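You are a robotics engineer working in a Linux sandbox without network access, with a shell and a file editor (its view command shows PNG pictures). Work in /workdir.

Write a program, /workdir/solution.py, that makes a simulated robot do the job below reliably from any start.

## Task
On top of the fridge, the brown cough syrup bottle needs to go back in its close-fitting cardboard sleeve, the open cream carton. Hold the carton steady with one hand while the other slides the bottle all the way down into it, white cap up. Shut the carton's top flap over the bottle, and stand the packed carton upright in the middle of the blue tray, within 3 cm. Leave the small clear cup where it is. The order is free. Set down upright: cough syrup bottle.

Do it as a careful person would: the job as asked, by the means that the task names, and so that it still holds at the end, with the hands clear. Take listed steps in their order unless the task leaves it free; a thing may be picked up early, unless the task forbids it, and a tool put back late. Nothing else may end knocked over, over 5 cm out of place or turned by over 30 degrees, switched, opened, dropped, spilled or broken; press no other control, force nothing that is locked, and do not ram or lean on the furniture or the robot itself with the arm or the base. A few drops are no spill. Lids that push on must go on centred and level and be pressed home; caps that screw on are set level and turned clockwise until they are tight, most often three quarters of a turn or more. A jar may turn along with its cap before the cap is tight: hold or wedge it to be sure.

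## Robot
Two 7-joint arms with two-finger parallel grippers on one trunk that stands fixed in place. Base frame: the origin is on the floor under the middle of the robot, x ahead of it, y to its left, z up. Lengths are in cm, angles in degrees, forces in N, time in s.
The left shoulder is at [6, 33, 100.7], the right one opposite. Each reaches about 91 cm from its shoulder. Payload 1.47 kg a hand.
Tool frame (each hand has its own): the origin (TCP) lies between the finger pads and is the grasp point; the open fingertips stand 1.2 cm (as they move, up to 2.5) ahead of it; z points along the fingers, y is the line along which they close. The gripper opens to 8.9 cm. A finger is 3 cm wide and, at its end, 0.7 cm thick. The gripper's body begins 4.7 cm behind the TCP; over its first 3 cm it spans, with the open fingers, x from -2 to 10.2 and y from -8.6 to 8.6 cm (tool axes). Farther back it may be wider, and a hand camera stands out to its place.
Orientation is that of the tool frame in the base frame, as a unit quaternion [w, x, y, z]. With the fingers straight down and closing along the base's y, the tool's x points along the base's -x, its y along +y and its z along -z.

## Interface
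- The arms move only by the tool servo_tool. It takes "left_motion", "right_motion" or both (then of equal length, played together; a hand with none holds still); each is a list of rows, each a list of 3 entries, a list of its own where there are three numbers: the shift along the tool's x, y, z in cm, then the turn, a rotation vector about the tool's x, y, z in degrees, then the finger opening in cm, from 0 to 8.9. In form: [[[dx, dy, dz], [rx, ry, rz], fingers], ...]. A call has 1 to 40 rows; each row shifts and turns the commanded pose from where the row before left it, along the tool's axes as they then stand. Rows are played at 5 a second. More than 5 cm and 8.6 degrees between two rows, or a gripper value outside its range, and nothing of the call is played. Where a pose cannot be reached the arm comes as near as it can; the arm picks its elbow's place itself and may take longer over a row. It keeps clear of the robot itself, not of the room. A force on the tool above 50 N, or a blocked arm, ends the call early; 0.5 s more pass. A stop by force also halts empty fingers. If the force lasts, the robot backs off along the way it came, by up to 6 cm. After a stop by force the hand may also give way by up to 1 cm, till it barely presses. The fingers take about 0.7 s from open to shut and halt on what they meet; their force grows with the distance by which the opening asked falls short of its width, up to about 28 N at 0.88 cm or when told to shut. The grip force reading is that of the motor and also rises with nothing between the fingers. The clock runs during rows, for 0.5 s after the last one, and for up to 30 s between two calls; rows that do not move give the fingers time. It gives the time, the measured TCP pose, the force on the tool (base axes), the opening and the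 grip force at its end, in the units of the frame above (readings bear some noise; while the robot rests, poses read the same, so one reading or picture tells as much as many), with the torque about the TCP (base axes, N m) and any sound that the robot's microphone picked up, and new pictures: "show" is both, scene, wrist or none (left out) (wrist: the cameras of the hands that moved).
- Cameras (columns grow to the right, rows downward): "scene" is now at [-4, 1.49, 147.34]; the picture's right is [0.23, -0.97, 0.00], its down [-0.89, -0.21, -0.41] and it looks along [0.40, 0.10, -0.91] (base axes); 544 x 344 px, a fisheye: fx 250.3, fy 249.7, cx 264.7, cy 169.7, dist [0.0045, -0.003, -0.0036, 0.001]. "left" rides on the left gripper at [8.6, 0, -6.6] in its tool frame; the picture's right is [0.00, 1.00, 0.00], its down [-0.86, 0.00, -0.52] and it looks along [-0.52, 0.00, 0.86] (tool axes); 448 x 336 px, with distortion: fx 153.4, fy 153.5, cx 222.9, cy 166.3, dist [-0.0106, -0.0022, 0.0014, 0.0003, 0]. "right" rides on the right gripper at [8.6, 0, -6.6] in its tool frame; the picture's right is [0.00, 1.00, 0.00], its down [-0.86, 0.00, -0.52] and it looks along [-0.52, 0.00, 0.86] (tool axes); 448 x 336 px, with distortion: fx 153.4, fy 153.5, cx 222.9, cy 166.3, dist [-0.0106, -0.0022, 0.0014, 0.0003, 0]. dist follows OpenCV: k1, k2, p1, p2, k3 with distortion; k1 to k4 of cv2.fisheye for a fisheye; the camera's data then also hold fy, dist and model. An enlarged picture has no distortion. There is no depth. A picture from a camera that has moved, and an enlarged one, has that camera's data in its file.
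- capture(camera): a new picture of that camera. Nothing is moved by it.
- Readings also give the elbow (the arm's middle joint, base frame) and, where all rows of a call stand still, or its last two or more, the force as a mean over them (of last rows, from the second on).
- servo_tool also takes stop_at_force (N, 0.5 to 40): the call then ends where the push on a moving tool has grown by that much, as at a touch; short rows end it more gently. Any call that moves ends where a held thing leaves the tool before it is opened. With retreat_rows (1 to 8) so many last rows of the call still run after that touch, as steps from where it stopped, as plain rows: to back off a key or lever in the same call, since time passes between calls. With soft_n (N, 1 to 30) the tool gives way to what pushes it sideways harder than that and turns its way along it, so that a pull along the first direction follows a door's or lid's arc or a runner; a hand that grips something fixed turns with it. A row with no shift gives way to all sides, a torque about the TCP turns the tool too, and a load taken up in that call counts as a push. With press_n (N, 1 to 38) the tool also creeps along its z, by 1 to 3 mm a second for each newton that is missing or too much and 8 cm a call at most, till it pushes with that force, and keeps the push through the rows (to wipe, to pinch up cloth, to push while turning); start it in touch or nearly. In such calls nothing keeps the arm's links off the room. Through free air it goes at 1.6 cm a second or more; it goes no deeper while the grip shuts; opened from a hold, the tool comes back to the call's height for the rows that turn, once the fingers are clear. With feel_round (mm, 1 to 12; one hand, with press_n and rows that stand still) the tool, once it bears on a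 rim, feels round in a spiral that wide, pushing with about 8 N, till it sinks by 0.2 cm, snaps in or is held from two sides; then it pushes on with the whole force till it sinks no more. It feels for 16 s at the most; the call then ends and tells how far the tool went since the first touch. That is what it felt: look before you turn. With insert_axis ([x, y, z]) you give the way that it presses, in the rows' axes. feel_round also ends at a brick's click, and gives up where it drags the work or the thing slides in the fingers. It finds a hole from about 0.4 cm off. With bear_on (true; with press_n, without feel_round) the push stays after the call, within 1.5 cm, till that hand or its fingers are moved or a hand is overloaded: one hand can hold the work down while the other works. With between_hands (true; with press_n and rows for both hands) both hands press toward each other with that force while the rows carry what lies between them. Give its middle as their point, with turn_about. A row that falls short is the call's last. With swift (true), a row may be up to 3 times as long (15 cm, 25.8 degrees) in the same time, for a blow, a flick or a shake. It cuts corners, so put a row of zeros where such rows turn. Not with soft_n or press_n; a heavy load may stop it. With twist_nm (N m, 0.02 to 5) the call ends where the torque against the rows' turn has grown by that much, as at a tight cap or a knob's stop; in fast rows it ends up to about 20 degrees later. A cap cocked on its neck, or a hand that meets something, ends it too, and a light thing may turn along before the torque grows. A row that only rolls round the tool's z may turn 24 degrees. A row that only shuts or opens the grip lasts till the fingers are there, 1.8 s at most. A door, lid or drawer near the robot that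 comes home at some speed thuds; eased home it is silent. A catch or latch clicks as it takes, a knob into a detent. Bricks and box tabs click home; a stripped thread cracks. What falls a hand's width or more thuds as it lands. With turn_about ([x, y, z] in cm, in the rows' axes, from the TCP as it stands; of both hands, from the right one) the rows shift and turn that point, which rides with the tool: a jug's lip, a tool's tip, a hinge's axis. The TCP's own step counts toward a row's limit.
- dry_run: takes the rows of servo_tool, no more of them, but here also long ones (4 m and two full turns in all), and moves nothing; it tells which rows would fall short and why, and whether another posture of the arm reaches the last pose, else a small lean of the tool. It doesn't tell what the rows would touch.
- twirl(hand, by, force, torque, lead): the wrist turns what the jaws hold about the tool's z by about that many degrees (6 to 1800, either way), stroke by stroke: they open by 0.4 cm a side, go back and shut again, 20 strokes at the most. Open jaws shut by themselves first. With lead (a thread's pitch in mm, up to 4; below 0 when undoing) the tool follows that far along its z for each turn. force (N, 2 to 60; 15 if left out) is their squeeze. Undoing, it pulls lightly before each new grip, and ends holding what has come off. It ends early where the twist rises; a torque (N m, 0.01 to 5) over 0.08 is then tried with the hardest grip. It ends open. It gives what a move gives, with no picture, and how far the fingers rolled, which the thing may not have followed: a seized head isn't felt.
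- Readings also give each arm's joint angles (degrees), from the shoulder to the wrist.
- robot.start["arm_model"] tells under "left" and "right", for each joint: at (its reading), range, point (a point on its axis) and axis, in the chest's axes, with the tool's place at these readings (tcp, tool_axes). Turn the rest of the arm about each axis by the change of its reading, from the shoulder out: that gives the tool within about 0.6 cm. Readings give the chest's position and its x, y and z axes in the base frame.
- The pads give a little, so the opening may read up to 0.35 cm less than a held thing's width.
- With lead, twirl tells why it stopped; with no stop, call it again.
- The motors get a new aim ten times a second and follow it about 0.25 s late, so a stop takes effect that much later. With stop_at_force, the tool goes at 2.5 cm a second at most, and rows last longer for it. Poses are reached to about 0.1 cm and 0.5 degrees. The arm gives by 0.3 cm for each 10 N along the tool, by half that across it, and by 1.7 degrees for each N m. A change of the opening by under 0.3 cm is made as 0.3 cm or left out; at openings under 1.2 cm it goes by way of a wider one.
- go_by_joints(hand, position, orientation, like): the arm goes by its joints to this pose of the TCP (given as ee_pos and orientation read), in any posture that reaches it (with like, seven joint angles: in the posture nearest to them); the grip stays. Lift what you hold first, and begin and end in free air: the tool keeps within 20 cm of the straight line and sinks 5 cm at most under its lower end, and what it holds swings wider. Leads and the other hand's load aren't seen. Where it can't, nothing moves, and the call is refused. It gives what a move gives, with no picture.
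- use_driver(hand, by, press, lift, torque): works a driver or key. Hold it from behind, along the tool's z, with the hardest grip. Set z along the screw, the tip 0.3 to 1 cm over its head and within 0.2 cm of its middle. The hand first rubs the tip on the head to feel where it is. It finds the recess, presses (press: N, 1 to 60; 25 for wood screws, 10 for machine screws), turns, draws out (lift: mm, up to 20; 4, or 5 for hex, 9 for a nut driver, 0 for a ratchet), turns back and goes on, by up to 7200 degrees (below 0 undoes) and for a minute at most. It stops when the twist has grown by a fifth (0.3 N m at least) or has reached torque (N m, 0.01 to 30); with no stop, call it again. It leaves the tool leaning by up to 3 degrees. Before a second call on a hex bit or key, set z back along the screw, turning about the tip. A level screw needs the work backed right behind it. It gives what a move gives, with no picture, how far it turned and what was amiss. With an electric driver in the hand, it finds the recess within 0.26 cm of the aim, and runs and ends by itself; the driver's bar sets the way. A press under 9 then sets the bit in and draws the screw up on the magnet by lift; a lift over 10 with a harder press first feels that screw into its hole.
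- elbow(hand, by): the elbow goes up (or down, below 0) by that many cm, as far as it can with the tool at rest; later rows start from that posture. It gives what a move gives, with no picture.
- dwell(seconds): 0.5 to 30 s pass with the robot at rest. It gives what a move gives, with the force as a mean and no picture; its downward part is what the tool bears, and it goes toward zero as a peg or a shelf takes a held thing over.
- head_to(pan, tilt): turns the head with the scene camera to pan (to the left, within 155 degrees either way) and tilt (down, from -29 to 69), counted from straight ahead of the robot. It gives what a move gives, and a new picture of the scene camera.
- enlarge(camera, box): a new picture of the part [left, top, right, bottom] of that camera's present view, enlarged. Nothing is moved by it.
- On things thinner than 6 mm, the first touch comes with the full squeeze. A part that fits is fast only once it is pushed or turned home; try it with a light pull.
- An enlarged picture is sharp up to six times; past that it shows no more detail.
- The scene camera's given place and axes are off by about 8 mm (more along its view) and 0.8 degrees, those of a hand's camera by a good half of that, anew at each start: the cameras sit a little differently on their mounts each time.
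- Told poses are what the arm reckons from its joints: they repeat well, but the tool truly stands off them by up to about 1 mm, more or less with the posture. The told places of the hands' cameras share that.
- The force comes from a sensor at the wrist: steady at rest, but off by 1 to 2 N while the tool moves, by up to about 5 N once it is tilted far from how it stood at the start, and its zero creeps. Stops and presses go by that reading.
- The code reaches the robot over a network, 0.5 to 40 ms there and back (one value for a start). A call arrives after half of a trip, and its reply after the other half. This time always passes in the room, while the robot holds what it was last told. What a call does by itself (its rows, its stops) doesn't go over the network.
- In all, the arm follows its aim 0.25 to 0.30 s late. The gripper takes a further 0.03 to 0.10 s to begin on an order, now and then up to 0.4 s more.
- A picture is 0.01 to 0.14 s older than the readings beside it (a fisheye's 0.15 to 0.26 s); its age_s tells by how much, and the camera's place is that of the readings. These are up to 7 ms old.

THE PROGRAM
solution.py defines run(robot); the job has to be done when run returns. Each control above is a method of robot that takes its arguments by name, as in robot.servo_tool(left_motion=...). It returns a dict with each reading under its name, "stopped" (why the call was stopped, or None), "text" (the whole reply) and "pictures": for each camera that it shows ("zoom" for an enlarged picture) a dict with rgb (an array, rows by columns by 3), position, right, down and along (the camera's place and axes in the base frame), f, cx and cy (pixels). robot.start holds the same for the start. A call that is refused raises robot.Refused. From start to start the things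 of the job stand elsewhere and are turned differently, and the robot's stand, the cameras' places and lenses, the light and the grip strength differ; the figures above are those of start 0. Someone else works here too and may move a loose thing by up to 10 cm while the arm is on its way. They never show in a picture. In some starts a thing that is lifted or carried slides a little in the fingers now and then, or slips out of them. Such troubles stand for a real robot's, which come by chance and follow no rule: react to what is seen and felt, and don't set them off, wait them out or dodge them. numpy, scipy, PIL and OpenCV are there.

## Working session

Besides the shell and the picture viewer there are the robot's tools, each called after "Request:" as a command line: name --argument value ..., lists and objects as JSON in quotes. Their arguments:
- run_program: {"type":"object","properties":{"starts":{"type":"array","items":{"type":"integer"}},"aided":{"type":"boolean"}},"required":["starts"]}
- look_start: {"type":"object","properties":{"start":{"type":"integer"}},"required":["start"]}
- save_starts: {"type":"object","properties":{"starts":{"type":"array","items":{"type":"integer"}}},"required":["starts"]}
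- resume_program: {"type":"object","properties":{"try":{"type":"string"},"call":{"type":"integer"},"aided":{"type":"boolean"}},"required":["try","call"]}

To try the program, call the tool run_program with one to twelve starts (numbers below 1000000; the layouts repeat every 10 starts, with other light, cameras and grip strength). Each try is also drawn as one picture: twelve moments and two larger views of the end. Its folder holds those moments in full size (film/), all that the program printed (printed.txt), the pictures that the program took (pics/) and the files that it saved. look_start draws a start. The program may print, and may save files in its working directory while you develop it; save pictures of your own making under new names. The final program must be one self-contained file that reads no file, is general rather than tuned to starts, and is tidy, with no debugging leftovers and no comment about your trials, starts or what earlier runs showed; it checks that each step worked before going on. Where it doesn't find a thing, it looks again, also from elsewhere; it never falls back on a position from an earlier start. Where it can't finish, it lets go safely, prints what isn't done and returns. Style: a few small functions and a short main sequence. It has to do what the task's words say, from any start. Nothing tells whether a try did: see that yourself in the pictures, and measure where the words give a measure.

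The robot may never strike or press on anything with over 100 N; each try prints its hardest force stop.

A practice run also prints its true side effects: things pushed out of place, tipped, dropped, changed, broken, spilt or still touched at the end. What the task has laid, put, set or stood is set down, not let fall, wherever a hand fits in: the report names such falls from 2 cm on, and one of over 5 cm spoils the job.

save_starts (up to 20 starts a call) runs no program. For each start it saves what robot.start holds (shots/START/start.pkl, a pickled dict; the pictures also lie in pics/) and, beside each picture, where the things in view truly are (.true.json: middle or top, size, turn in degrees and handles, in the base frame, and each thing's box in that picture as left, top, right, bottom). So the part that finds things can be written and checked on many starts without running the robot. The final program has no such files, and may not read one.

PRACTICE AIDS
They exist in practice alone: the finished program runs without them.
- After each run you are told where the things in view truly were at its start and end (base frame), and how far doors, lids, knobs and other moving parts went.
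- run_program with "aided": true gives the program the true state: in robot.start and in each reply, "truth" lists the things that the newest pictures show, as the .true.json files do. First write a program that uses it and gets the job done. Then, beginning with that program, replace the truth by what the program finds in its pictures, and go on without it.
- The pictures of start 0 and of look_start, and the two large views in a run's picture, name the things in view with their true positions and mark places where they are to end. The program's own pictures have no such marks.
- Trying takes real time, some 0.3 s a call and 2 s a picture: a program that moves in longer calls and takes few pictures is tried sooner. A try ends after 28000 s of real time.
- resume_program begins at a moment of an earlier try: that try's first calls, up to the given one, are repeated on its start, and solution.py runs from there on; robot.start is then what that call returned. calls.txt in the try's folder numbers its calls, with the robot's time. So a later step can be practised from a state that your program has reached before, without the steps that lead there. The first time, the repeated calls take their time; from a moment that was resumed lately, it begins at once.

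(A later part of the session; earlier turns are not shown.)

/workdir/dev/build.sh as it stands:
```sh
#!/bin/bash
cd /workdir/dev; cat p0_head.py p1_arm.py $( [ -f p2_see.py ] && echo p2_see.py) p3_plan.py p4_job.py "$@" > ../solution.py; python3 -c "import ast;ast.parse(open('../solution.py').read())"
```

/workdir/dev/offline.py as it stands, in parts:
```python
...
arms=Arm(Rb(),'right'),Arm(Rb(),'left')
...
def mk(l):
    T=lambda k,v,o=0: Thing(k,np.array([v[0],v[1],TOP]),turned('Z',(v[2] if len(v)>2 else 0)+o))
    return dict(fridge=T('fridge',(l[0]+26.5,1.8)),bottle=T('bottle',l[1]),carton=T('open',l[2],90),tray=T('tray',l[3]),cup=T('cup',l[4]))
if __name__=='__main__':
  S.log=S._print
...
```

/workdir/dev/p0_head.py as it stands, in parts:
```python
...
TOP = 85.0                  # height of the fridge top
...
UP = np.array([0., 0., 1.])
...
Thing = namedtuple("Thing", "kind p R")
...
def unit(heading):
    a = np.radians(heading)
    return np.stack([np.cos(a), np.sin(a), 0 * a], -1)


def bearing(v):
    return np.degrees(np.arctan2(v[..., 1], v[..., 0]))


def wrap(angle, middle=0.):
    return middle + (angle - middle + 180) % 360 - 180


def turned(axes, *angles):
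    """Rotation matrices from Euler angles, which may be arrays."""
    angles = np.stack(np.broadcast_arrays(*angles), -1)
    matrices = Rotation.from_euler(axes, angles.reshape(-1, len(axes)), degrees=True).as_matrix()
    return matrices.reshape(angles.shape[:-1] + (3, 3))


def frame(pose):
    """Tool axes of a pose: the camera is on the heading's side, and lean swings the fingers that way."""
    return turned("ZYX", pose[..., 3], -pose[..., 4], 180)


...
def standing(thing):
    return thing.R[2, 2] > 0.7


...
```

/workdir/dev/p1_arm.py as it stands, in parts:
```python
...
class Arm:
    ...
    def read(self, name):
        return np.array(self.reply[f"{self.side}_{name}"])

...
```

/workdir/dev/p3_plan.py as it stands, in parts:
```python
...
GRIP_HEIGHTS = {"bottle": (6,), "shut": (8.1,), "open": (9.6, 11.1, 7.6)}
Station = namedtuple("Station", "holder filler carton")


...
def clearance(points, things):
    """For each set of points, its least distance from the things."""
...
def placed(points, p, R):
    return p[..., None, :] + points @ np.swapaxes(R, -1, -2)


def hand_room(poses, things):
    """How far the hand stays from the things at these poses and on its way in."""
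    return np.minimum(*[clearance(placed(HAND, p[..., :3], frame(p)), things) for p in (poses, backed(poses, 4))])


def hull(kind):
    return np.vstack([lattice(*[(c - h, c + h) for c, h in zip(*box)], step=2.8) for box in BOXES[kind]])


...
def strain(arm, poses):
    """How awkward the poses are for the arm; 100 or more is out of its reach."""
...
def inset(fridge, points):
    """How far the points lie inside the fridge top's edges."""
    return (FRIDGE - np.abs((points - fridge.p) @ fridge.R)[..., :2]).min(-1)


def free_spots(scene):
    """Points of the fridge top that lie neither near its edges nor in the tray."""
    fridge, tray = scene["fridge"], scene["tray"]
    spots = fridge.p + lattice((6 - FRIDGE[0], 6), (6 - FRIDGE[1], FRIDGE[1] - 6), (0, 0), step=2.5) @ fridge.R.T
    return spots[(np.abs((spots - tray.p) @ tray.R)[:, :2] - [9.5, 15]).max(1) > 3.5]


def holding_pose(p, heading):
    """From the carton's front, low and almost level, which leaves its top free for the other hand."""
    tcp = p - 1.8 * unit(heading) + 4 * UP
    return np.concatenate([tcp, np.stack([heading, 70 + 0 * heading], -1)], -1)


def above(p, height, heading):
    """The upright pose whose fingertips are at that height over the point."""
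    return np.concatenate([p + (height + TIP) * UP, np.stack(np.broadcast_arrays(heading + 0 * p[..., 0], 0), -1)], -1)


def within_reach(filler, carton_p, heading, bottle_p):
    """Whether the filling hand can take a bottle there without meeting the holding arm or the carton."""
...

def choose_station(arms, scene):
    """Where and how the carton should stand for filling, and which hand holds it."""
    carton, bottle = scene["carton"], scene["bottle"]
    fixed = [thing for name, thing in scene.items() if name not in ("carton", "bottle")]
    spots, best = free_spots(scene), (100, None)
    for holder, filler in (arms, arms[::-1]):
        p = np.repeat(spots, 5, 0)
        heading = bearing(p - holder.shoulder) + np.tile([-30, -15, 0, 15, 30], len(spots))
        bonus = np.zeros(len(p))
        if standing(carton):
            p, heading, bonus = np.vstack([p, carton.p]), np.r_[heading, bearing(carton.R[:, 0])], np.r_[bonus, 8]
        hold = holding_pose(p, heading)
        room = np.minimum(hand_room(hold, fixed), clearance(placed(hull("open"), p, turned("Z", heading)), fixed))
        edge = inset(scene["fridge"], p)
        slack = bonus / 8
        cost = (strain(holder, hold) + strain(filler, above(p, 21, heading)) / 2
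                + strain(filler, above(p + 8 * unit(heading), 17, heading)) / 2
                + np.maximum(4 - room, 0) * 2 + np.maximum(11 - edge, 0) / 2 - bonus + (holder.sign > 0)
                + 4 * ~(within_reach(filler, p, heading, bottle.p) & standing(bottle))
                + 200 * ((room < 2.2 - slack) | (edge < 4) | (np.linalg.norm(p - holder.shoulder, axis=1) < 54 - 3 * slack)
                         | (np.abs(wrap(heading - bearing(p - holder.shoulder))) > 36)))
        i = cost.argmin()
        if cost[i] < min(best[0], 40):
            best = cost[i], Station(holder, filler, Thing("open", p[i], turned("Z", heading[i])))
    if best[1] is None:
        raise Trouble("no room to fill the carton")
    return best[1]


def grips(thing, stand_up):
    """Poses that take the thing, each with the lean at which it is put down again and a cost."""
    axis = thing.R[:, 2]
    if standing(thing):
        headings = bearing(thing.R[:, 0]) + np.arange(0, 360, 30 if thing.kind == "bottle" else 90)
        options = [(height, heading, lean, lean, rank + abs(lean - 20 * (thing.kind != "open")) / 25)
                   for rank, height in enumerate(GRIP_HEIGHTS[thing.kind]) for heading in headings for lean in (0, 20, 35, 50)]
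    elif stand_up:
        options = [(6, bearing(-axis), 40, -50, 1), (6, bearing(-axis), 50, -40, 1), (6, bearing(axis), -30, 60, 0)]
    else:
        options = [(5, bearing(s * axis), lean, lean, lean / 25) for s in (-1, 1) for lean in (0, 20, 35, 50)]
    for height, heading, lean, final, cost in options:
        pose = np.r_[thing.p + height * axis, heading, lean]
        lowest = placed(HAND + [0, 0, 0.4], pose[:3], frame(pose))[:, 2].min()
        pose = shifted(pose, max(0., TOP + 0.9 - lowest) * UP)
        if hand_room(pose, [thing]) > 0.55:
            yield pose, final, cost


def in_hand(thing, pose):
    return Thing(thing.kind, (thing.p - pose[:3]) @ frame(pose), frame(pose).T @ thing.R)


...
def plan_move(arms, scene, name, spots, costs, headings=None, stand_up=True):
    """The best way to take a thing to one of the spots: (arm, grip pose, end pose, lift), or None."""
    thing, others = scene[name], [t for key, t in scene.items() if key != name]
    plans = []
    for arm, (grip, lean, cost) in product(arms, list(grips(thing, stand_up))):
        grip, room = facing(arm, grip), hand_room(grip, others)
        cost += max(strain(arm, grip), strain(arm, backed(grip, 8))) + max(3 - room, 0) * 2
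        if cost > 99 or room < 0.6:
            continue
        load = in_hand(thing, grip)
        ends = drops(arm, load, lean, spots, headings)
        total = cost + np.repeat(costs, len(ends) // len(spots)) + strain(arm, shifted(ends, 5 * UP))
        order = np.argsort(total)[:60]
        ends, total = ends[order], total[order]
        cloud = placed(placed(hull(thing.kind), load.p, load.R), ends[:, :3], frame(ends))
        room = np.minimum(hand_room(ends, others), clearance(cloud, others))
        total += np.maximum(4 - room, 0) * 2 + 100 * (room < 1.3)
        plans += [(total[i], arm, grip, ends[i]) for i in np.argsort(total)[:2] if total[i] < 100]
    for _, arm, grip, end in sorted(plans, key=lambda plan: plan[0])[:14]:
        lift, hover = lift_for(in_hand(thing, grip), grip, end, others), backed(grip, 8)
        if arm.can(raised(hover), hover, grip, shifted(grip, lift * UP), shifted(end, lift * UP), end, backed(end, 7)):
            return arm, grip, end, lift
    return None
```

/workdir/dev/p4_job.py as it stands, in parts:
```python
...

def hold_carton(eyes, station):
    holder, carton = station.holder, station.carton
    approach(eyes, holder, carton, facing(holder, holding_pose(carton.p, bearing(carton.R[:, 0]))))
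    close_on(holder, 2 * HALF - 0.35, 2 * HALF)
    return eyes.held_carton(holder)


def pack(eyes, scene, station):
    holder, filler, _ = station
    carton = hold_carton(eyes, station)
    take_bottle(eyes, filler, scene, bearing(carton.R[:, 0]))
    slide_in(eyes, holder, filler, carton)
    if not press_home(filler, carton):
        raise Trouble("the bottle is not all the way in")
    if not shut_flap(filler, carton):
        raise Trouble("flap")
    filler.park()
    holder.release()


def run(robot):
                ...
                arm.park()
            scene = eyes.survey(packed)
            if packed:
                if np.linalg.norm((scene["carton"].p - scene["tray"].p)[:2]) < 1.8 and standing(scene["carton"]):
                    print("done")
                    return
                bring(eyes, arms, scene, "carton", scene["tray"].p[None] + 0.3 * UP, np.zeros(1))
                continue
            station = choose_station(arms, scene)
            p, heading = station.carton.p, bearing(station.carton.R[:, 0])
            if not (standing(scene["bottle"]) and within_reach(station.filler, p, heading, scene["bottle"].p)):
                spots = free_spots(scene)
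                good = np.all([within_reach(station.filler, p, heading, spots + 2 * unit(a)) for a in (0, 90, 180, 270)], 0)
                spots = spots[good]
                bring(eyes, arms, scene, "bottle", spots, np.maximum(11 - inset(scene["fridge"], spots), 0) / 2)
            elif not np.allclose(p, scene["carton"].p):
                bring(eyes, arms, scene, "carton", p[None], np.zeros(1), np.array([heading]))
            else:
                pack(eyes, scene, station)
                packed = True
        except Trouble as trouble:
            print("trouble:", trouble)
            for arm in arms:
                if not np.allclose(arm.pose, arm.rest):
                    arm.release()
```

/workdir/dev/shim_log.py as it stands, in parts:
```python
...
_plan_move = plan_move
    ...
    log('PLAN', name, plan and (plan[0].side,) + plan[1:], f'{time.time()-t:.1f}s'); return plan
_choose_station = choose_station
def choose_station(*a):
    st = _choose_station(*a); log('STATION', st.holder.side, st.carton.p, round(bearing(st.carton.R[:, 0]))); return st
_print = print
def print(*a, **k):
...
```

```bash
cd /workdir/dev; python3 - <<'E'
s=open('p3_plan.py').read()
a=s.index("def choose_station"); e=s.index("def grips(")
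s=s[:a]+'''def station_cost(holder, filler, scene, p, heading, slack=0.):
    """How well the carton can be held and filled there; 100 or more is not at all."""
    fixed = [thing for name, thing in scene.items() if name not in ("carton", "bottle")]
    hold, edge, away = holding_pose(p, heading), inset(scene["fridge"], p), p - holder.shoulder
    room = np.minimum(hand_room(hold, fixed), clearance(placed(hull("open"), p, turned("Z", heading)), fixed))
    reach = strain(filler, above(p, 22.5 - 2 * slack, heading)) + strain(filler, above(p + (10 - 2 * slack) * unit(heading), 17, heading))
    cramped = (np.linalg.norm(away[..., :2], axis=-1) < 52 - 3 * slack) | (np.abs(wrap(heading - bearing(away))) > 38)
    return (strain(holder, hold) + reach / 1.9 + 100 * (reach > 99) + np.maximum(4 - room, 0) * 2 + np.maximum(11 - edge, 0) / 2
            + 4 * ~within_reach(filler, p, heading, scene["bottle"].p) + (holder.sign > 0)
            + 100 * (cramped | (room < 2.4 - 1.2 * slack) | (edge < 3.5)))


def stations(arms, scene):
    """All the ways the carton might stand for filling: places, their costs and the hinge's headings."""
    p, found = np.repeat(free_spots(scene), 5, 0), []
    for holder, filler in (arms, arms[::-1]):
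        heading = bearing(p - holder.shoulder) + np.resize([-30, -15, 0, 15, 30], len(p))
        cost = station_cost(holder, filler, scene, p, heading)
        found.append((p[cost < 100], cost[cost < 100], heading[cost < 100]))
    return [np.concatenate(column) for column in zip(*found)]


def roles(arms, scene):
    """The holding and the filling arm, if the carton can be filled as it stands."""
    carton = scene["carton"]
    for holder, filler in (arms, arms[::-1]):
        if standing(carton) and station_cost(holder, filler, scene, carton.p, bearing(carton.R[:, 0]), 1) < 100:
            return holder, filler
    return None, None


'''+s[e:]
s=s.replace('Station = namedtuple("Station", "holder filler carton")\n','')
s=s.replace('''    plans = []
    for arm, (grip''','''    plans = []
    if len(spots) == 0:
        return None
    for arm, (grip''')
s=s.replace("order = np.argsort(total)[:60]","order = np.argsort(total)[:150]")
open('p3_plan.py','w').write(s)
s=open('p4_job.py').read()
s=s.replace('''def hold_carton(eyes, station):
    holder, carton = station.holder, station.carton
''','''def hold_carton(eyes, holder, carton):
''')
s=s.replace('''def pack(eyes, scene, station):
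    holder, filler, _ = station
    carton = hold_carton(eyes, station)''','''def pack(eyes, scene, holder, filler):
    carton = hold_carton(eyes, holder, scene["carton"])''')
a=s.index("            station = choose_station"); e=s.index("        except Trouble")
s=s[:a]+'''            holder, filler = roles(arms, scene)
            p, heading = scene["carton"].p, bearing(scene["carton"].R[:, 0])
            if holder is None:
                bring(eyes, arms, scene, "carton", *stations(arms, scene))
            elif not (standing(scene["bottle"]) and within_reach(filler, p, heading, scene["bottle"].p)):
                spots = free_spots(scene)
                spots = spots[np.all([within_reach(filler, p, heading, spots + 2 * unit(a)) for a in (0, 90, 180, 270)], 0)]
                bring(eyes, arms, scene, "bottle", spots, np.maximum(11 - inset(scene["fridge"], spots), 0) / 2)
            else:
                pack(eyes, scene, holder, filler)
                packed = True
'''+s[e:]
open('p4_job.py','w').write(s)
s=open('shim_log.py').read()
a=s.index("_choose_station"); e=s.index("_print = print")
open('shim_log.py','w').write(s[:a]+s[e:])
s=open('offline.py').read()
s=s[:s.index("if __name__")]+'''def after(sc,name,plan):
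    arm,grip,end,lift=plan; l=in_hand(sc[name],grip); R=frame(end)
    p=end[:3]+R@l.p
    return Thing(l.kind,p,R@l.R)
def simulate(sc):
    out=[];packed=False
    def bring(name,spots,costs,headings=None):
        plan=S._plan_move(arms,sc,name,spots,costs,headings); tag=''
        near=free_spots(sc); handy=np.linalg.norm((near-[52,0,TOP]),axis=1)/5
        for su in (True,False):
            if not plan: tag='*'; plan=S._plan_move(arms,sc,name,near,handy,stand_up=su)
        if not plan: out.append(name+' NONE'); return False
        sc[name]=after(sc,name,plan); out.append(f"{name[0]}{tag}:{plan[0].side[0]} l{plan[1][4]:.0f} ({sc[name].p[0]:.0f},{sc[name].p[1]:.0f},{bearing(sc[name].R[:,0]):.0f})"); return True
    for k in range(8):
        if packed:
            if np.linalg.norm((sc['carton'].p-sc['tray'].p)[:2])<1: return True,out
            ok=bring('carton',sc['tray'].p[None]+.3*UP,np.zeros(1))
        else:
            holder,filler=roles(arms,sc); p,h=sc['carton'].p,bearing(sc['carton'].R[:,0])
            if holder is None: ok=bring('carton',*stations(arms,sc))
            elif not (standing(sc['bottle']) and within_reach(filler,p,h,sc['bottle'].p)):
                spots=free_spots(sc); spots=spots[np.all([within_reach(filler,p,h,spots+2*unit(a)) for a in (0,90,180,270)],0)]
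                ok=bring('bottle',spots,np.maximum(11-inset(sc['fridge'],spots),0)/2)
            else:
                out.append('pack:'+holder.side[0]); packed=ok=True; del sc['bottle']; sc['carton']=sc['carton']._replace(kind='shut')
        if not ok: break
    return False,out
if __name__=='__main__':
  for i,l in enumerate(L):
    t=time.time(); S._print(i,*simulate(mk(l)),round(time.time()-t,1))
'''
open('offline.py','w').write(s)
E
./build.sh shim_log.py shim_truth.py; python3 offline.py
```

```text
0 True ['c:r l0 (49,11,30)', 'pack:r', 'c:r l20 (63,1,30)'] 0.3
1 True ['c:l l0 (50,6,41)', 'pack:r', 'c:l l20 (73,16,76)'] 0.6
2 False ['c:l l20 (49,-14,-48)', 'b*:l l35 (57,1,-33)', 'b*:l l35 (57,1,-33)', 'b*:l l35 (57,1,-33)', 'b*:l l35 (57,1,-33)', 'b*:l l35 (57,1,-33)', 'b*:l l35 (57,1,-33)', 'b*:l l35 (57,1,-33)'] 10.4
3 False ['c:r l0 (57,-17,-44)', 'b*:l l0 (55,16,10)', 'b*:l l0 (55,13,-22)', 'b*:l l35 (55,-7,-39)', 'b*:r l0 (55,-4,-65)', 'b*:r l0 (55,-4,-65)', 'b*:r l0 (55,-4,-65)', 'b*:r l0 (55,-4,-65)'] 7.9
4 False ['c:r l0 (57,-14,-43)', 'b*:r l0 (52,1,6)', 'b*:r l0 (52,1,6)', 'b*:r l0 (52,1,6)', 'b*:r l0 (52,1,6)', 'b*:r l0 (52,1,6)', 'b*:r l0 (52,1,6)', 'b*:r l0 (52,1,6)'] 10.3
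5 True ['c:r l0 (46,3,42)', 'pack:r', 'c:r l20 (62,-8,24)'] 1.0
6 True ['c:r l0 (50,6,41)', 'pack:r', 'c:r l35 (73,-2,25)'] 1.0
7 False ['carton NONE'] 0.4
8 True ['c:r l0 (52,-2,49)', 'pack:r', 'c:l l35 (76,3,67)'] 0.5
9 False ['c:l l0 (57,18,45)', 'b*:l l35 (52,1,-35)', 'b*:l l35 (52,1,-35)', 'b*:l l35 (52,1,-35)', 'b*:l l35 (52,1,-35)', 'b*:l l35 (52,1,-35)', 'b*:l l35 (52,1,-35)', 'b*:l l35 (52,1,-35)'] 9.4
```

```bash
cd /workdir; ls; ls dev; cat dev/build.sh; cat dev/p0_head.py dev/p1_arm.py
```

```text
dev
pics
runs
shots
solution.py
start0
tab.py
build.sh
e1.py
e2.py
e3.py
e4.py
k1.py
k2.py
kin.py
lg.sh
lib0.py
mont.py
offline.py
p0_head.py
p1_arm.py
p3_plan.py
p4_job.py
rect.py
shim_log.py
shim_truth.py
#!/bin/bash
cd /workdir/dev; cat p0_head.py p1_arm.py $( [ -f p2_see.py ] && echo p2_see.py) p3_plan.py p4_job.py "$@" > ../solution.py; python3 -c "import ast;ast.parse(open('../solution.py').read())"
"""Pack the cough syrup bottle into its carton, shut the flap and stand the carton in the tray.

Each round looks at the fridge top and does the one step that is due, so a thing that has been
moved or has slipped is simply dealt with in the next round.
A hand's pose is [x, y, z, heading, lean]; its jaws always close along a level line.
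"""
from collections import namedtuple
from itertools import product

import cv2
import numpy as np
from scipy.optimize import least_squares
from scipy.spatial.transform import Rotation

TOP = 85.0                  # height of the fridge top
FRIDGE = (26.5, 27.2)       # half its depth and width
HALF, RIM = 2.35, 10.7      # carton: half its width, its height
RADIUS, TALL = 1.9, 9.9     # bottle: radius, height with the cap
TIP = 2.45                  # nearly shut fingertips stand this far ahead of the TCP
SAFE = TOP + 22             # empty hands travel at this height
WIDE = 7.6                  # finger opening on the way to a thing
UP = np.array([0., 0., 1.])

# kind is "bottle", "open" or "shut" (the carton), "tray", "cup" or "fridge". p is the middle of
# its foot, R its axes: z to its top, x to the carton's hinge.
Thing = namedtuple("Thing", "kind p R")


class Trouble(Exception):
    """A step did not work, so the hands let go and the robot looks again."""


def unit(heading):
    a = np.radians(heading)
    return np.stack([np.cos(a), np.sin(a), 0 * a], -1)


def bearing(v):
    return np.degrees(np.arctan2(v[..., 1], v[..., 0]))


def wrap(angle, middle=0.):
    return middle + (angle - middle + 180) % 360 - 180


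def turned(axes, *angles):
    """Rotation matrices from Euler angles, which may be arrays."""
    angles = np.stack(np.broadcast_arrays(*angles), -1)
    matrices = Rotation.from_euler(axes, angles.reshape(-1, len(axes)), degrees=True).as_matrix()
    return matrices.reshape(angles.shape[:-1] + (3, 3))


def frame(pose):
    """Tool axes of a pose: the camera is on the heading's side, and lean swings the fingers that way."""
    return turned("ZYX", pose[..., 3], -pose[..., 4], 180)


def shifted(pose, by):
    return np.concatenate([pose[..., :3] + by, pose[..., 3:]], -1)


def backed(pose, distance):
    return shifted(pose, -distance * frame(pose)[..., 2])


def raised(pose, height=SAFE):
    return shifted(pose, max(0., height - pose[2]) * UP)


def standing(thing):
    return thing.R[2, 2] > 0.7


def middle(thing):
    return thing.p + 5 * thing.R[:, 2]


# ---------------------------------------------------------------- arms

class Arm:
    """One arm. Rows start from the commanded pose, so that pose is kept here."""

    def __init__(self, robot, side):
        self.robot, self.side, self.reply = robot, side, robot.start
        self.sign = 1 if side == "left" else -1
        self.shoulder = np.array(robot.start["chest position"]) + [6, 33 * self.sign, 0]
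        self.rest = np.array([35, 42 * self.sign, TOP + 32, 0, 0.])
        self.fingers, self.loaded = 8.9, False
        self.pose = np.array([0, 0, 0, -150. * self.sign, 0])
        self.pose = self.measured()

    def read(self, name):
        return np.array(self.reply[f"{self.side}_{name}"])

    def measured(self):
        R = Rotation.from_quat(np.roll(self.read("orientation"), -1)).as_matrix()
        heading = wrap(bearing(R[:, 1]) + 90, self.pose[3])
        return np.r_[self.read("ee_pos"), heading, np.degrees(np.arctan2(R[2, 0], -R[2, 2]))]

    def rows(self, poses, step, turn):
        rows, last = [], self.pose
        for pose in poses:
            count = max(np.linalg.norm((pose - last)[:3]) / step, np.linalg.norm((pose - last)[3:]) / turn)
            path = np.linspace(last, pose, int(count) + 2)
            for a, b in zip(path, path[1:]):
                spin = Rotation.from_matrix(frame(a).T @ frame(b)).as_rotvec(degrees=True)
                rows.append([(frame(a).T @ (b - a)[:3]).tolist(), spin.tolist(), self.fingers])
            last = pose
        return rows

    def can(self, *poses):
        reply = self.robot.dry_run(**{f"{self.side}_motion": self.rows(poses, 25, 40)})
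        return f"{self.side} hand would fall short" not in reply

    def go(self, *poses, step=4., touch=None):
        """Move through the poses. With touch (N) stop at such a force, and tell whether it came."""
        rows = self.rows(poses, step, 8)
        for i in range(0, len(rows), 40):
            guard = {"stop_at_force": touch} if touch else {}
            self.reply = self.robot.servo_tool(**{f"{self.side}_motion": rows[i:i + 40]}, **guard)
            stopped = self.reply["stopped"] or ""
            if stopped or "out of reach" in self.reply["text"]:
                self.pose = self.measured()
                if touch and "as much as was asked" in stopped:
                    return True
                raise Trouble(stopped or f"the {self.side} hand fell short")
        self.pose = poses[-1]
        return False

    def grip(self, opening):
        self.fingers = opening
        self.go(*[self.pose] * 3)

    def holds(self, width):
        return abs(self.read("grip_width") - width) < 0.4 and self.read("grip_force") > 3

    def set_down(self, lowest):
        """Lower the load till it stands."""
        goal = shifted(self.pose, (lowest - self.pose[2]) * UP)
        if not self.go(goal, step=0.4, touch=2.5):
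            raise Trouble("nothing to stand the load on")

    def release(self, opening=WIDE):
        self.grip(opening)
        self.loaded = False
        self.go(backed(self.pose, 7), step=2)

    def park(self):
        """Go beside the fridge, out of the head camera's view, with the elbow up."""
        if np.allclose(self.pose, self.rest):
            return
        aside = np.r_[self.rest[:3], self.pose[3], 0]
        self.go(raised(self.pose), aside)
        self.reply = self.robot.go_by_joints(hand=self.side, position=self.rest[:3].tolist(),
                                             orientation=[0, 1, 0, 0], like=[-17, -35, 0, 107, 0, 108, -17])
        self.pose = self.rest
```

```bash
cd /workdir; cat dev/p3_plan.py dev/p4_job.py
```

```text
# ---------------------------------------------------------------- planning

# Solid parts as boxes, (middle, half sizes) in the thing's own axes.
BODY = ((0, 0, RIM / 2), (HALF, HALF, RIM / 2))
BOXES = {
    "shut": [BODY],
    "open": [BODY, ((3.1, 0, 11.7), (0.7, HALF, 1)), ((4.4, 0, 14), (0.7, HALF, 1.3))],
    "bottle": [((0, 0, TALL / 2), (RADIUS, RADIUS, TALL / 2))],
    "cup": [((0, 0, 2.1), (2.4, 2.4, 2.4))],
    "tray": [((s * 9, 0, 2.5), (0.7, 15, 2.7)) for s in (-1, 1)]
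    + [((0, s * 14.5, 2.5), (9.5, 0.7, 2.7)) for s in (-1, 1)],
    "fridge": [((FRIDGE[0] + 22, 0, 0), (20, 90, 90)), ((0, -FRIDGE[1] - 32, 0), (36, 30, 5))],  # wall, counter
}
# A hand as slabs of points: ranges along its x, y (mirrored) and z.
SLABS = [((-1.5, 1.5), (3.8, 4.6), (-1, 2)), ((-1.6, 1.6), (3.8, 6), (-3.5, -2)), ((-1.9, 1.9), (0, 8), (-8, -4.7)),
         ((-3.6, 3.6), (0, 5), (-15, -10)), ((7, 10.2), (0, 1.7), (-9, -5.3)), ((-4.5, 4.5), (0, 4.5), (-29, -18))]
GRIP_HEIGHTS = {"bottle": (6,), "shut": (8.1,), "open": (9.6, 11.1, 7.6)}


def lattice(*ranges, step=2.):
    ticks = [np.linspace(a, b, int(np.ceil((b - a) / step)) + 1) for a, b in ranges]
    return np.array(list(product(*ticks)))


HAND = np.vstack([lattice(*slab, step=3) * [1, s, 1] for slab in SLABS for s in (-1, 1)])


def clearance(points, things):
    """For each set of points, its least distance from the things."""
    least = np.full(points.shape[:-2], 9.)
    for thing in things:
        local = (points - thing.p) @ thing.R
        for centre, half in BOXES[thing.kind]:
            gap = np.linalg.norm(np.maximum(np.abs(local - centre) - half, 0), axis=-1)
            least = np.minimum(least, gap.min(-1))
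    return least


def placed(points, p, R):
    return p[..., None, :] + points @ np.swapaxes(R, -1, -2)


def hand_room(poses, things):
    """How far the hand stays from the things at these poses and on its way in."""
    return np.minimum(*[clearance(placed(HAND, p[..., :3], frame(p)), things) for p in (poses, backed(poses, 4))])


def hull(kind):
    return np.vstack([lattice(*[(c - h, c + h) for c, h in zip(*box)], step=2.8) for box in BOXES[kind]])


def facing(arm, poses):
    """The poses with their headings counted within the range of the arm's last joint."""
    poses = np.array(poses, float)
    poses[..., 3] = wrap(poses[..., 3], bearing(poses[..., :3] - arm.shoulder))
    return poses


def strain(arm, poses):
    """How awkward the poses are for the arm; 100 or more is out of its reach."""
    z = frame(poses)[..., 2]
    flange = poses[..., :3] - 24.7 * z - arm.shoulder
    along = np.sum(flange * z, -1)
    wrist = np.hypot(along, np.linalg.norm(flange - along[..., None] * z, axis=-1) - 7.6)
    twist = np.abs(wrap(poses[..., 3] - bearing(poses[..., :3] - arm.shoulder)))
    askew = np.abs(poses[..., 4]) * np.sin(np.radians(np.minimum(np.where(poses[..., 4] < 0, 180 - twist, twist), 90)))
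    return (twist / 90 + askew / 12 + np.maximum(wrist - 56, 0) / 2 + np.maximum(30 - wrist, 0) / 2
            + 100 * ((wrist > 63) | (twist > 165)))


def inset(fridge, points):
    """How far the points lie inside the fridge top's edges."""
    return (FRIDGE - np.abs((points - fridge.p) @ fridge.R)[..., :2]).min(-1)


def free_spots(scene):
    """Points of the fridge top that lie neither near its edges nor in the tray."""
    fridge, tray = scene["fridge"], scene["tray"]
    spots = fridge.p + lattice((6 - FRIDGE[0], 6), (6 - FRIDGE[1], FRIDGE[1] - 6), (0, 0), step=2.5) @ fridge.R.T
    return spots[(np.abs((spots - tray.p) @ tray.R)[:, :2] - [9.5, 15]).max(1) > 3.5]


def holding_pose(p, heading):
    """From the carton's front, low and almost level, which leaves its top free for the other hand."""
    tcp = p - 1.8 * unit(heading) + 4 * UP
    return np.concatenate([tcp, np.stack([heading, 70 + 0 * heading], -1)], -1)


def above(p, height, heading):
    """The upright pose whose fingertips are at that height over the point."""
    return np.concatenate([p + (height + TIP) * UP, np.stack(np.broadcast_arrays(heading + 0 * p[..., 0], 0), -1)], -1)


def within_reach(filler, carton_p, heading, bottle_p):
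    """Whether the filling hand can take a bottle there without meeting the holding arm or the carton."""
    away = bottle_p - carton_p
    beside = filler.sign * np.sum(away * unit(heading + 90), -1)
    ahead = np.sum(away * unit(heading), -1)
    upright = above(bottle_p, 21, bearing(bottle_p - filler.shoulder))
    return (beside > 12.5 - np.clip(ahead, 0, 12)) & (np.linalg.norm(away, axis=-1) > 12) & (strain(filler, upright) < 100)


def station_cost(holder, filler, scene, p, heading, slack=0.):
    """How well the carton can be held and filled there; 100 or more is not at all."""
    fixed = [thing for name, thing in scene.items() if name not in ("carton", "bottle")]
    hold, edge, away = holding_pose(p, heading), inset(scene["fridge"], p), p - holder.shoulder
    room = np.minimum(hand_room(hold, fixed), clearance(placed(hull("open"), p, turned("Z", heading)), fixed))
    reach = strain(filler, above(p, 22.5 - 2 * slack, heading)) + strain(filler, above(p + (10 - 2 * slack) * unit(heading), 17, heading))
    cramped = (np.linalg.norm(away[..., :2], axis=-1) < 52 - 3 * slack) | (np.abs(wrap(heading - bearing(away))) > 38)
    return (strain(holder, hold) + reach / 1.9 + 100 * (reach > 99) + np.maximum(4 - room, 0) * 2 + np.maximum(11 - edge, 0) / 2
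            + 4 * ~within_reach(filler, p, heading, scene["bottle"].p) + (holder.sign > 0)
            + 100 * (cramped | (room < 2.4 - 1.2 * slack) | (edge < 3.5)))


def stations(arms, scene):
    """All the ways the carton might stand for filling: places, their costs and the hinge's headings."""
    p, found = np.repeat(free_spots(scene), 5, 0), []
    for holder, filler in (arms, arms[::-1]):
        heading = bearing(p - holder.shoulder) + np.resize([-30, -15, 0, 15, 30], len(p))
        cost = station_cost(holder, filler, scene, p, heading)
        found.append((p[cost < 100], cost[cost < 100], heading[cost < 100]))
    return [np.concatenate(column) for column in zip(*found)]


def roles(arms, scene):
    """The holding and the filling arm, if the carton can be filled as it stands."""
    carton = scene["carton"]
    for holder, filler in (arms, arms[::-1]):
        if standing(carton) and station_cost(holder, filler, scene, carton.p, bearing(carton.R[:, 0]), 1) < 100:
            return holder, filler
    return None, None


def grips(thing, stand_up):
    """Poses that take the thing, each with the lean at which it is put down again and a cost."""
    axis = thing.R[:, 2]
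    if standing(thing):
        headings = bearing(thing.R[:, 0]) + np.arange(0, 360, 30 if thing.kind == "bottle" else 90)
        options = [(height, heading, lean, lean, rank + abs(lean - 20 * (thing.kind != "open")) / 25)
                   for rank, height in enumerate(GRIP_HEIGHTS[thing.kind]) for heading in headings for lean in (0, 20, 35, 50)]
    elif stand_up:
        options = [(6, bearing(-axis), 40, -50, 1), (6, bearing(-axis), 50, -40, 1), (6, bearing(axis), -30, 60, 0)]
    else:
        options = [(5, bearing(s * axis), lean, lean, lean / 25) for s in (-1, 1) for lean in (0, 20, 35, 50)]
    for height, heading, lean, final, cost in options:
        pose = np.r_[thing.p + height * axis, heading, lean]
        lowest = placed(HAND + [0, 0, 0.4], pose[:3], frame(pose))[:, 2].min()
        pose = shifted(pose, max(0., TOP + 0.9 - lowest) * UP)
        if hand_room(pose, [thing]) > 0.55:
            yield pose, final, cost


def in_hand(thing, pose):
    return Thing(thing.kind, (thing.p - pose[:3]) @ frame(pose), frame(pose).T @ thing.R)


def drops(arm, load, lean, spots, headings):
    """Hand poses that put the load on the spots, with its x axis along the headings if they are given."""
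    level = frame(np.array([0, 0, 0, 0, lean]))
    if headings is None:
        turns = np.array([-50, -25, 0, 25, 50]) + 180 * (lean < 0)
        headings = (bearing(spots - arm.shoulder)[:, None] + turns).ravel()
        spots = np.repeat(spots, len(turns), 0)
    else:
        headings = headings - bearing(level @ load.R[:, 0])
    poses = np.c_[spots, headings, np.full(len(spots), lean)]
    poses[:, :2] -= (frame(poses) @ middle(load))[:, :2]
    poses[:, 2] -= (placed(hull(load.kind), load.p, load.R) @ level[2]).min()
    return facing(arm, poses)


def lift_for(load, start, end, things):
    """The least lift with which hand and load clear everything on the straight way."""
    points = np.vstack([HAND, placed(hull(load.kind), load.p, load.R)])
    for lift in (2.5, 7.5, 13, 18):
        path = shifted(np.linspace(start, end, 25), lift * UP)
        cloud = placed(points, path[:, :3], frame(path))
        near = np.minimum(clearance(cloud[[0, -1]], things).min(), 2.2)
        if clearance(cloud, things).min() >= near and cloud[..., 2].min() > TOP + 1.5:
            break
    return lift


def plan_move(arms, scene, name, spots, costs, headings=None, stand_up=True):
    """The best way to take a thing to one of the spots: (arm, grip pose, end pose, lift), or None."""
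    thing, others = scene[name], [t for key, t in scene.items() if key != name]
    plans = []
    if len(spots) == 0:
        return None
    for arm, (grip, lean, cost) in product(arms, list(grips(thing, stand_up))):
        grip, room = facing(arm, grip), hand_room(grip, others)
        cost += max(strain(arm, grip), strain(arm, backed(grip, 8))) + max(3 - room, 0) * 2
        if cost > 99 or room < 0.6:
            continue
        load = in_hand(thing, grip)
        ends = drops(arm, load, lean, spots, headings)
        total = cost + np.repeat(costs, len(ends) // len(spots)) + strain(arm, shifted(ends, 5 * UP))
        order = np.argsort(total)[:150]
        ends, total = ends[order], total[order]
        cloud = placed(placed(hull(thing.kind), load.p, load.R), ends[:, :3], frame(ends))
        room = np.minimum(hand_room(ends, others), clearance(cloud, others))
        total += np.maximum(4 - room, 0) * 2 + 100 * (room < 1.3)
        plans += [(total[i], arm, grip, ends[i]) for i in np.argsort(total)[:2] if total[i] < 100]
    for _, arm, grip, end in sorted(plans, key=lambda plan: plan[0])[:14]:
        lift, hover = lift_for(in_hand(thing, grip), grip, end, others), backed(grip, 8)
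        if arm.can(raised(hover), hover, grip, shifted(grip, lift * UP), shifted(end, lift * UP), end, backed(end, 7)):
            return arm, grip, end, lift
    return None


# ---------------------------------------------------------------- the job

def approach(eyes, arm, thing, grip):
    """Bring the open hand round the thing, steered by the hand's camera. Returns the thing as seen."""
    arm.fingers = WIDE
    arm.go(raised(backed(grip, 8)), backed(grip, 8))
    for distance in (5, 0):
        seen = eyes.inspect(arm, thing)
        turn = 0.
        if thing.kind != "bottle" or not standing(thing):
            k = 0 if standing(thing) else 2
            turn = wrap(bearing(seen.R[:, k]) - bearing(thing.R[:, k]))
        grip = np.r_[middle(seen) + turned("Z", turn) @ (grip[:3] - middle(thing)), grip[3] + turn, grip[4]]
        thing = seen
        if arm.go(backed(grip, distance + 3 + 2 * (distance == 0)), backed(grip, distance), step=0.5, touch=4):
            raise Trouble("the hand met something on its way in")
    return thing


def close_on(arm, opening, width):
    arm.grip(opening)
    if not arm.holds(width):
        raise Trouble("the fingers closed on nothing of the right width")


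def move(eyes, scene, name, plan):
    """Carry a thing as planned and set it down by touch."""
    arm, grip, end, lift = plan
    bias = eyes.bias.copy()
    approach(eyes, arm, scene[name], grip)
    end = shifted(end, eyes.bias - bias)
    width = 2 * (RADIUS if name == "bottle" else HALF)
    close_on(arm, 0 if name == "bottle" else width - 0.55, width)
    arm.loaded = True
    arm.go(shifted(arm.pose, lift * UP), shifted(end, lift * UP), step=2.5)
    if inset(scene["fridge"], end[:3]) > 0 and np.linalg.norm((end[:3] - scene["tray"].p)[:2]) < 6:
        end = shifted(end, (eyes.inspect(arm, scene["tray"]).p - scene["tray"].p - eyes.bias + bias) * [1, 1, 0])
    arm.go(shifted(end, lift * UP), shifted(end, 2.5 * UP), step=1.5)
    arm.set_down(end[2] - 1.5)
    arm.release()


def bring(eyes, arms, scene, name, spots, costs, headings=None):
    """Stand a thing on one of the spots or, where no one grip does that, get it within easy reach first."""
    plan = plan_move(arms, scene, name, spots, costs, headings)
    near = free_spots(scene)
    handy = np.linalg.norm((near - [52, 0, TOP]), axis=1) / 5
    for stand_up in (True, False):
        plan = plan or plan_move(arms, scene, name, near, handy, stand_up=stand_up)
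    if plan is None:
        raise Trouble(f"no way to take the {name}")
    move(eyes, scene, name, plan)


def take_bottle(eyes, arm, scene, heading):
    """Take the bottle by its cap from straight above."""
    bottle, others = scene["bottle"], [t for name, t in scene.items() if name != "bottle"]
    poses = facing(arm, above(np.tile(bottle.p, (5, 1)), TALL - 1.3, heading + np.array([0, -30, 30, -60, 60])))
    grip = poses[np.argmax(np.minimum(hand_room(poses, others), 3) - strain(arm, poses))]
    approach(eyes, arm, bottle, grip)
    close_on(arm, 0, 2.9)
    arm.loaded = True


def slide_in(eyes, holder, arm, carton):
    """Line the bottle up over the held carton by the holding hand's camera and lower it in."""
    heading = wrap(bearing(carton.R[:, 0]), bearing(carton.p - arm.shoulder))
    over = above(carton.p, RIM + 2 + TALL - 1.3, heading)
    arm.go(raised(arm.pose, over[2]), shifted(over, 8 * arm.sign * carton.R[:, 1]), over, step=2.5)
    for attempt in range(4):
        for _ in range(3):
            bottle = eyes.carried_bottle(holder, arm)
            load = in_hand(bottle, arm.pose)
            lean = arm.pose[4] - np.degrees(np.arcsin((carton.R[:, 2] - bottle.R[:, 2]) @ -carton.R[:, 0]))
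            pose = np.r_[arm.pose[:4], lean]
            pose[:3] = carton.p + (RIM + 0.8) * carton.R[:, 2] - frame(pose) @ load.p
            done = np.linalg.norm((pose - arm.pose)[:2]) < 0.08
            arm.go(pose, pose, step=0.5)
            if done:
                break
        arm.go(shifted(pose, (TOP + RIM + TIP + 0.15 - pose[2]) * UP), step=0.5, touch=3 + attempt)
        if arm.pose[2] < TOP + RIM + TIP + 0.6:
            arm.grip(3.4)
            arm.loaded = False
            return
        arm.go(pose, step=1)
    raise Trouble("the bottle does not go in")


def press_home(arm, carton):
    """Feel for the cap with shut fingers and push on it. Tells whether the bottle is in the carton."""
    heading = arm.pose[3]
    arm.go(above(carton.p, RIM + 2.5, heading))
    arm.grip(0)
    touched = arm.go(above(carton.p, TALL - 0.6, heading), step=0.3, touch=5)
    return touched and arm.pose[2] - TIP < TOP + RIM - 0.1


def shut_flap(arm, carton):
    """Sweep the flap over from behind with shut fingers and press it down till its tongue is home."""
    heading, ahead = arm.pose[3], carton.R[:, 0]

    def at(along, height):
        return above(carton.p + along * ahead, RIM + height, heading)

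    arm.go(at(0, 6.3), at(8, 6.3), at(8, 2.4))
    arm.go(at(0.7, 2.4), step=0.8)
    touched = arm.go(at(0.7, -0.5), step=0.3, touch=4)
    flat = touched and arm.pose[2] - TIP < TOP + RIM + 0.5
    arm.go(at(0.7, 6.3))
    return flat


def hold_carton(eyes, holder, carton):
    approach(eyes, holder, carton, facing(holder, holding_pose(carton.p, bearing(carton.R[:, 0]))))
    close_on(holder, 2 * HALF - 0.35, 2 * HALF)
    return eyes.held_carton(holder)


def pack(eyes, scene, holder, filler):
    carton = hold_carton(eyes, holder, scene["carton"])
    take_bottle(eyes, filler, scene, bearing(carton.R[:, 0]))
    slide_in(eyes, holder, filler, carton)
    if not press_home(filler, carton):
        raise Trouble("the bottle is not all the way in")
    if not shut_flap(filler, carton):
        raise Trouble("flap")
    filler.park()
    holder.release()


def run(robot):
    arms = Arm(robot, "right"), Arm(robot, "left")
    eyes, packed = Eyes(robot), False
    for _ in range(8):
        try:
            for arm in arms:
                arm.park()
            scene = eyes.survey(packed)
            if packed:
                if np.linalg.norm((scene["carton"].p - scene["tray"].p)[:2]) < 1.8 and standing(scene["carton"]):
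                    print("done")
                    return
                bring(eyes, arms, scene, "carton", scene["tray"].p[None] + 0.3 * UP, np.zeros(1))
                continue
            holder, filler = roles(arms, scene)
            p, heading = scene["carton"].p, bearing(scene["carton"].R[:, 0])
            if holder is None:
                bring(eyes, arms, scene, "carton", *stations(arms, scene))
            elif not (standing(scene["bottle"]) and within_reach(filler, p, heading, scene["bottle"].p)):
                spots = free_spots(scene)
                spots = spots[np.all([within_reach(filler, p, heading, spots + 2 * unit(a)) for a in (0, 90, 180, 270)], 0)]
                bring(eyes, arms, scene, "bottle", spots, np.maximum(11 - inset(scene["fridge"], spots), 0) / 2)
            else:
                pack(eyes, scene, holder, filler)
                packed = True
        except Trouble as trouble:
            print("trouble:", trouble)
            for arm in arms:
                if not np.allclose(arm.pose, arm.rest):
                    arm.release()
```

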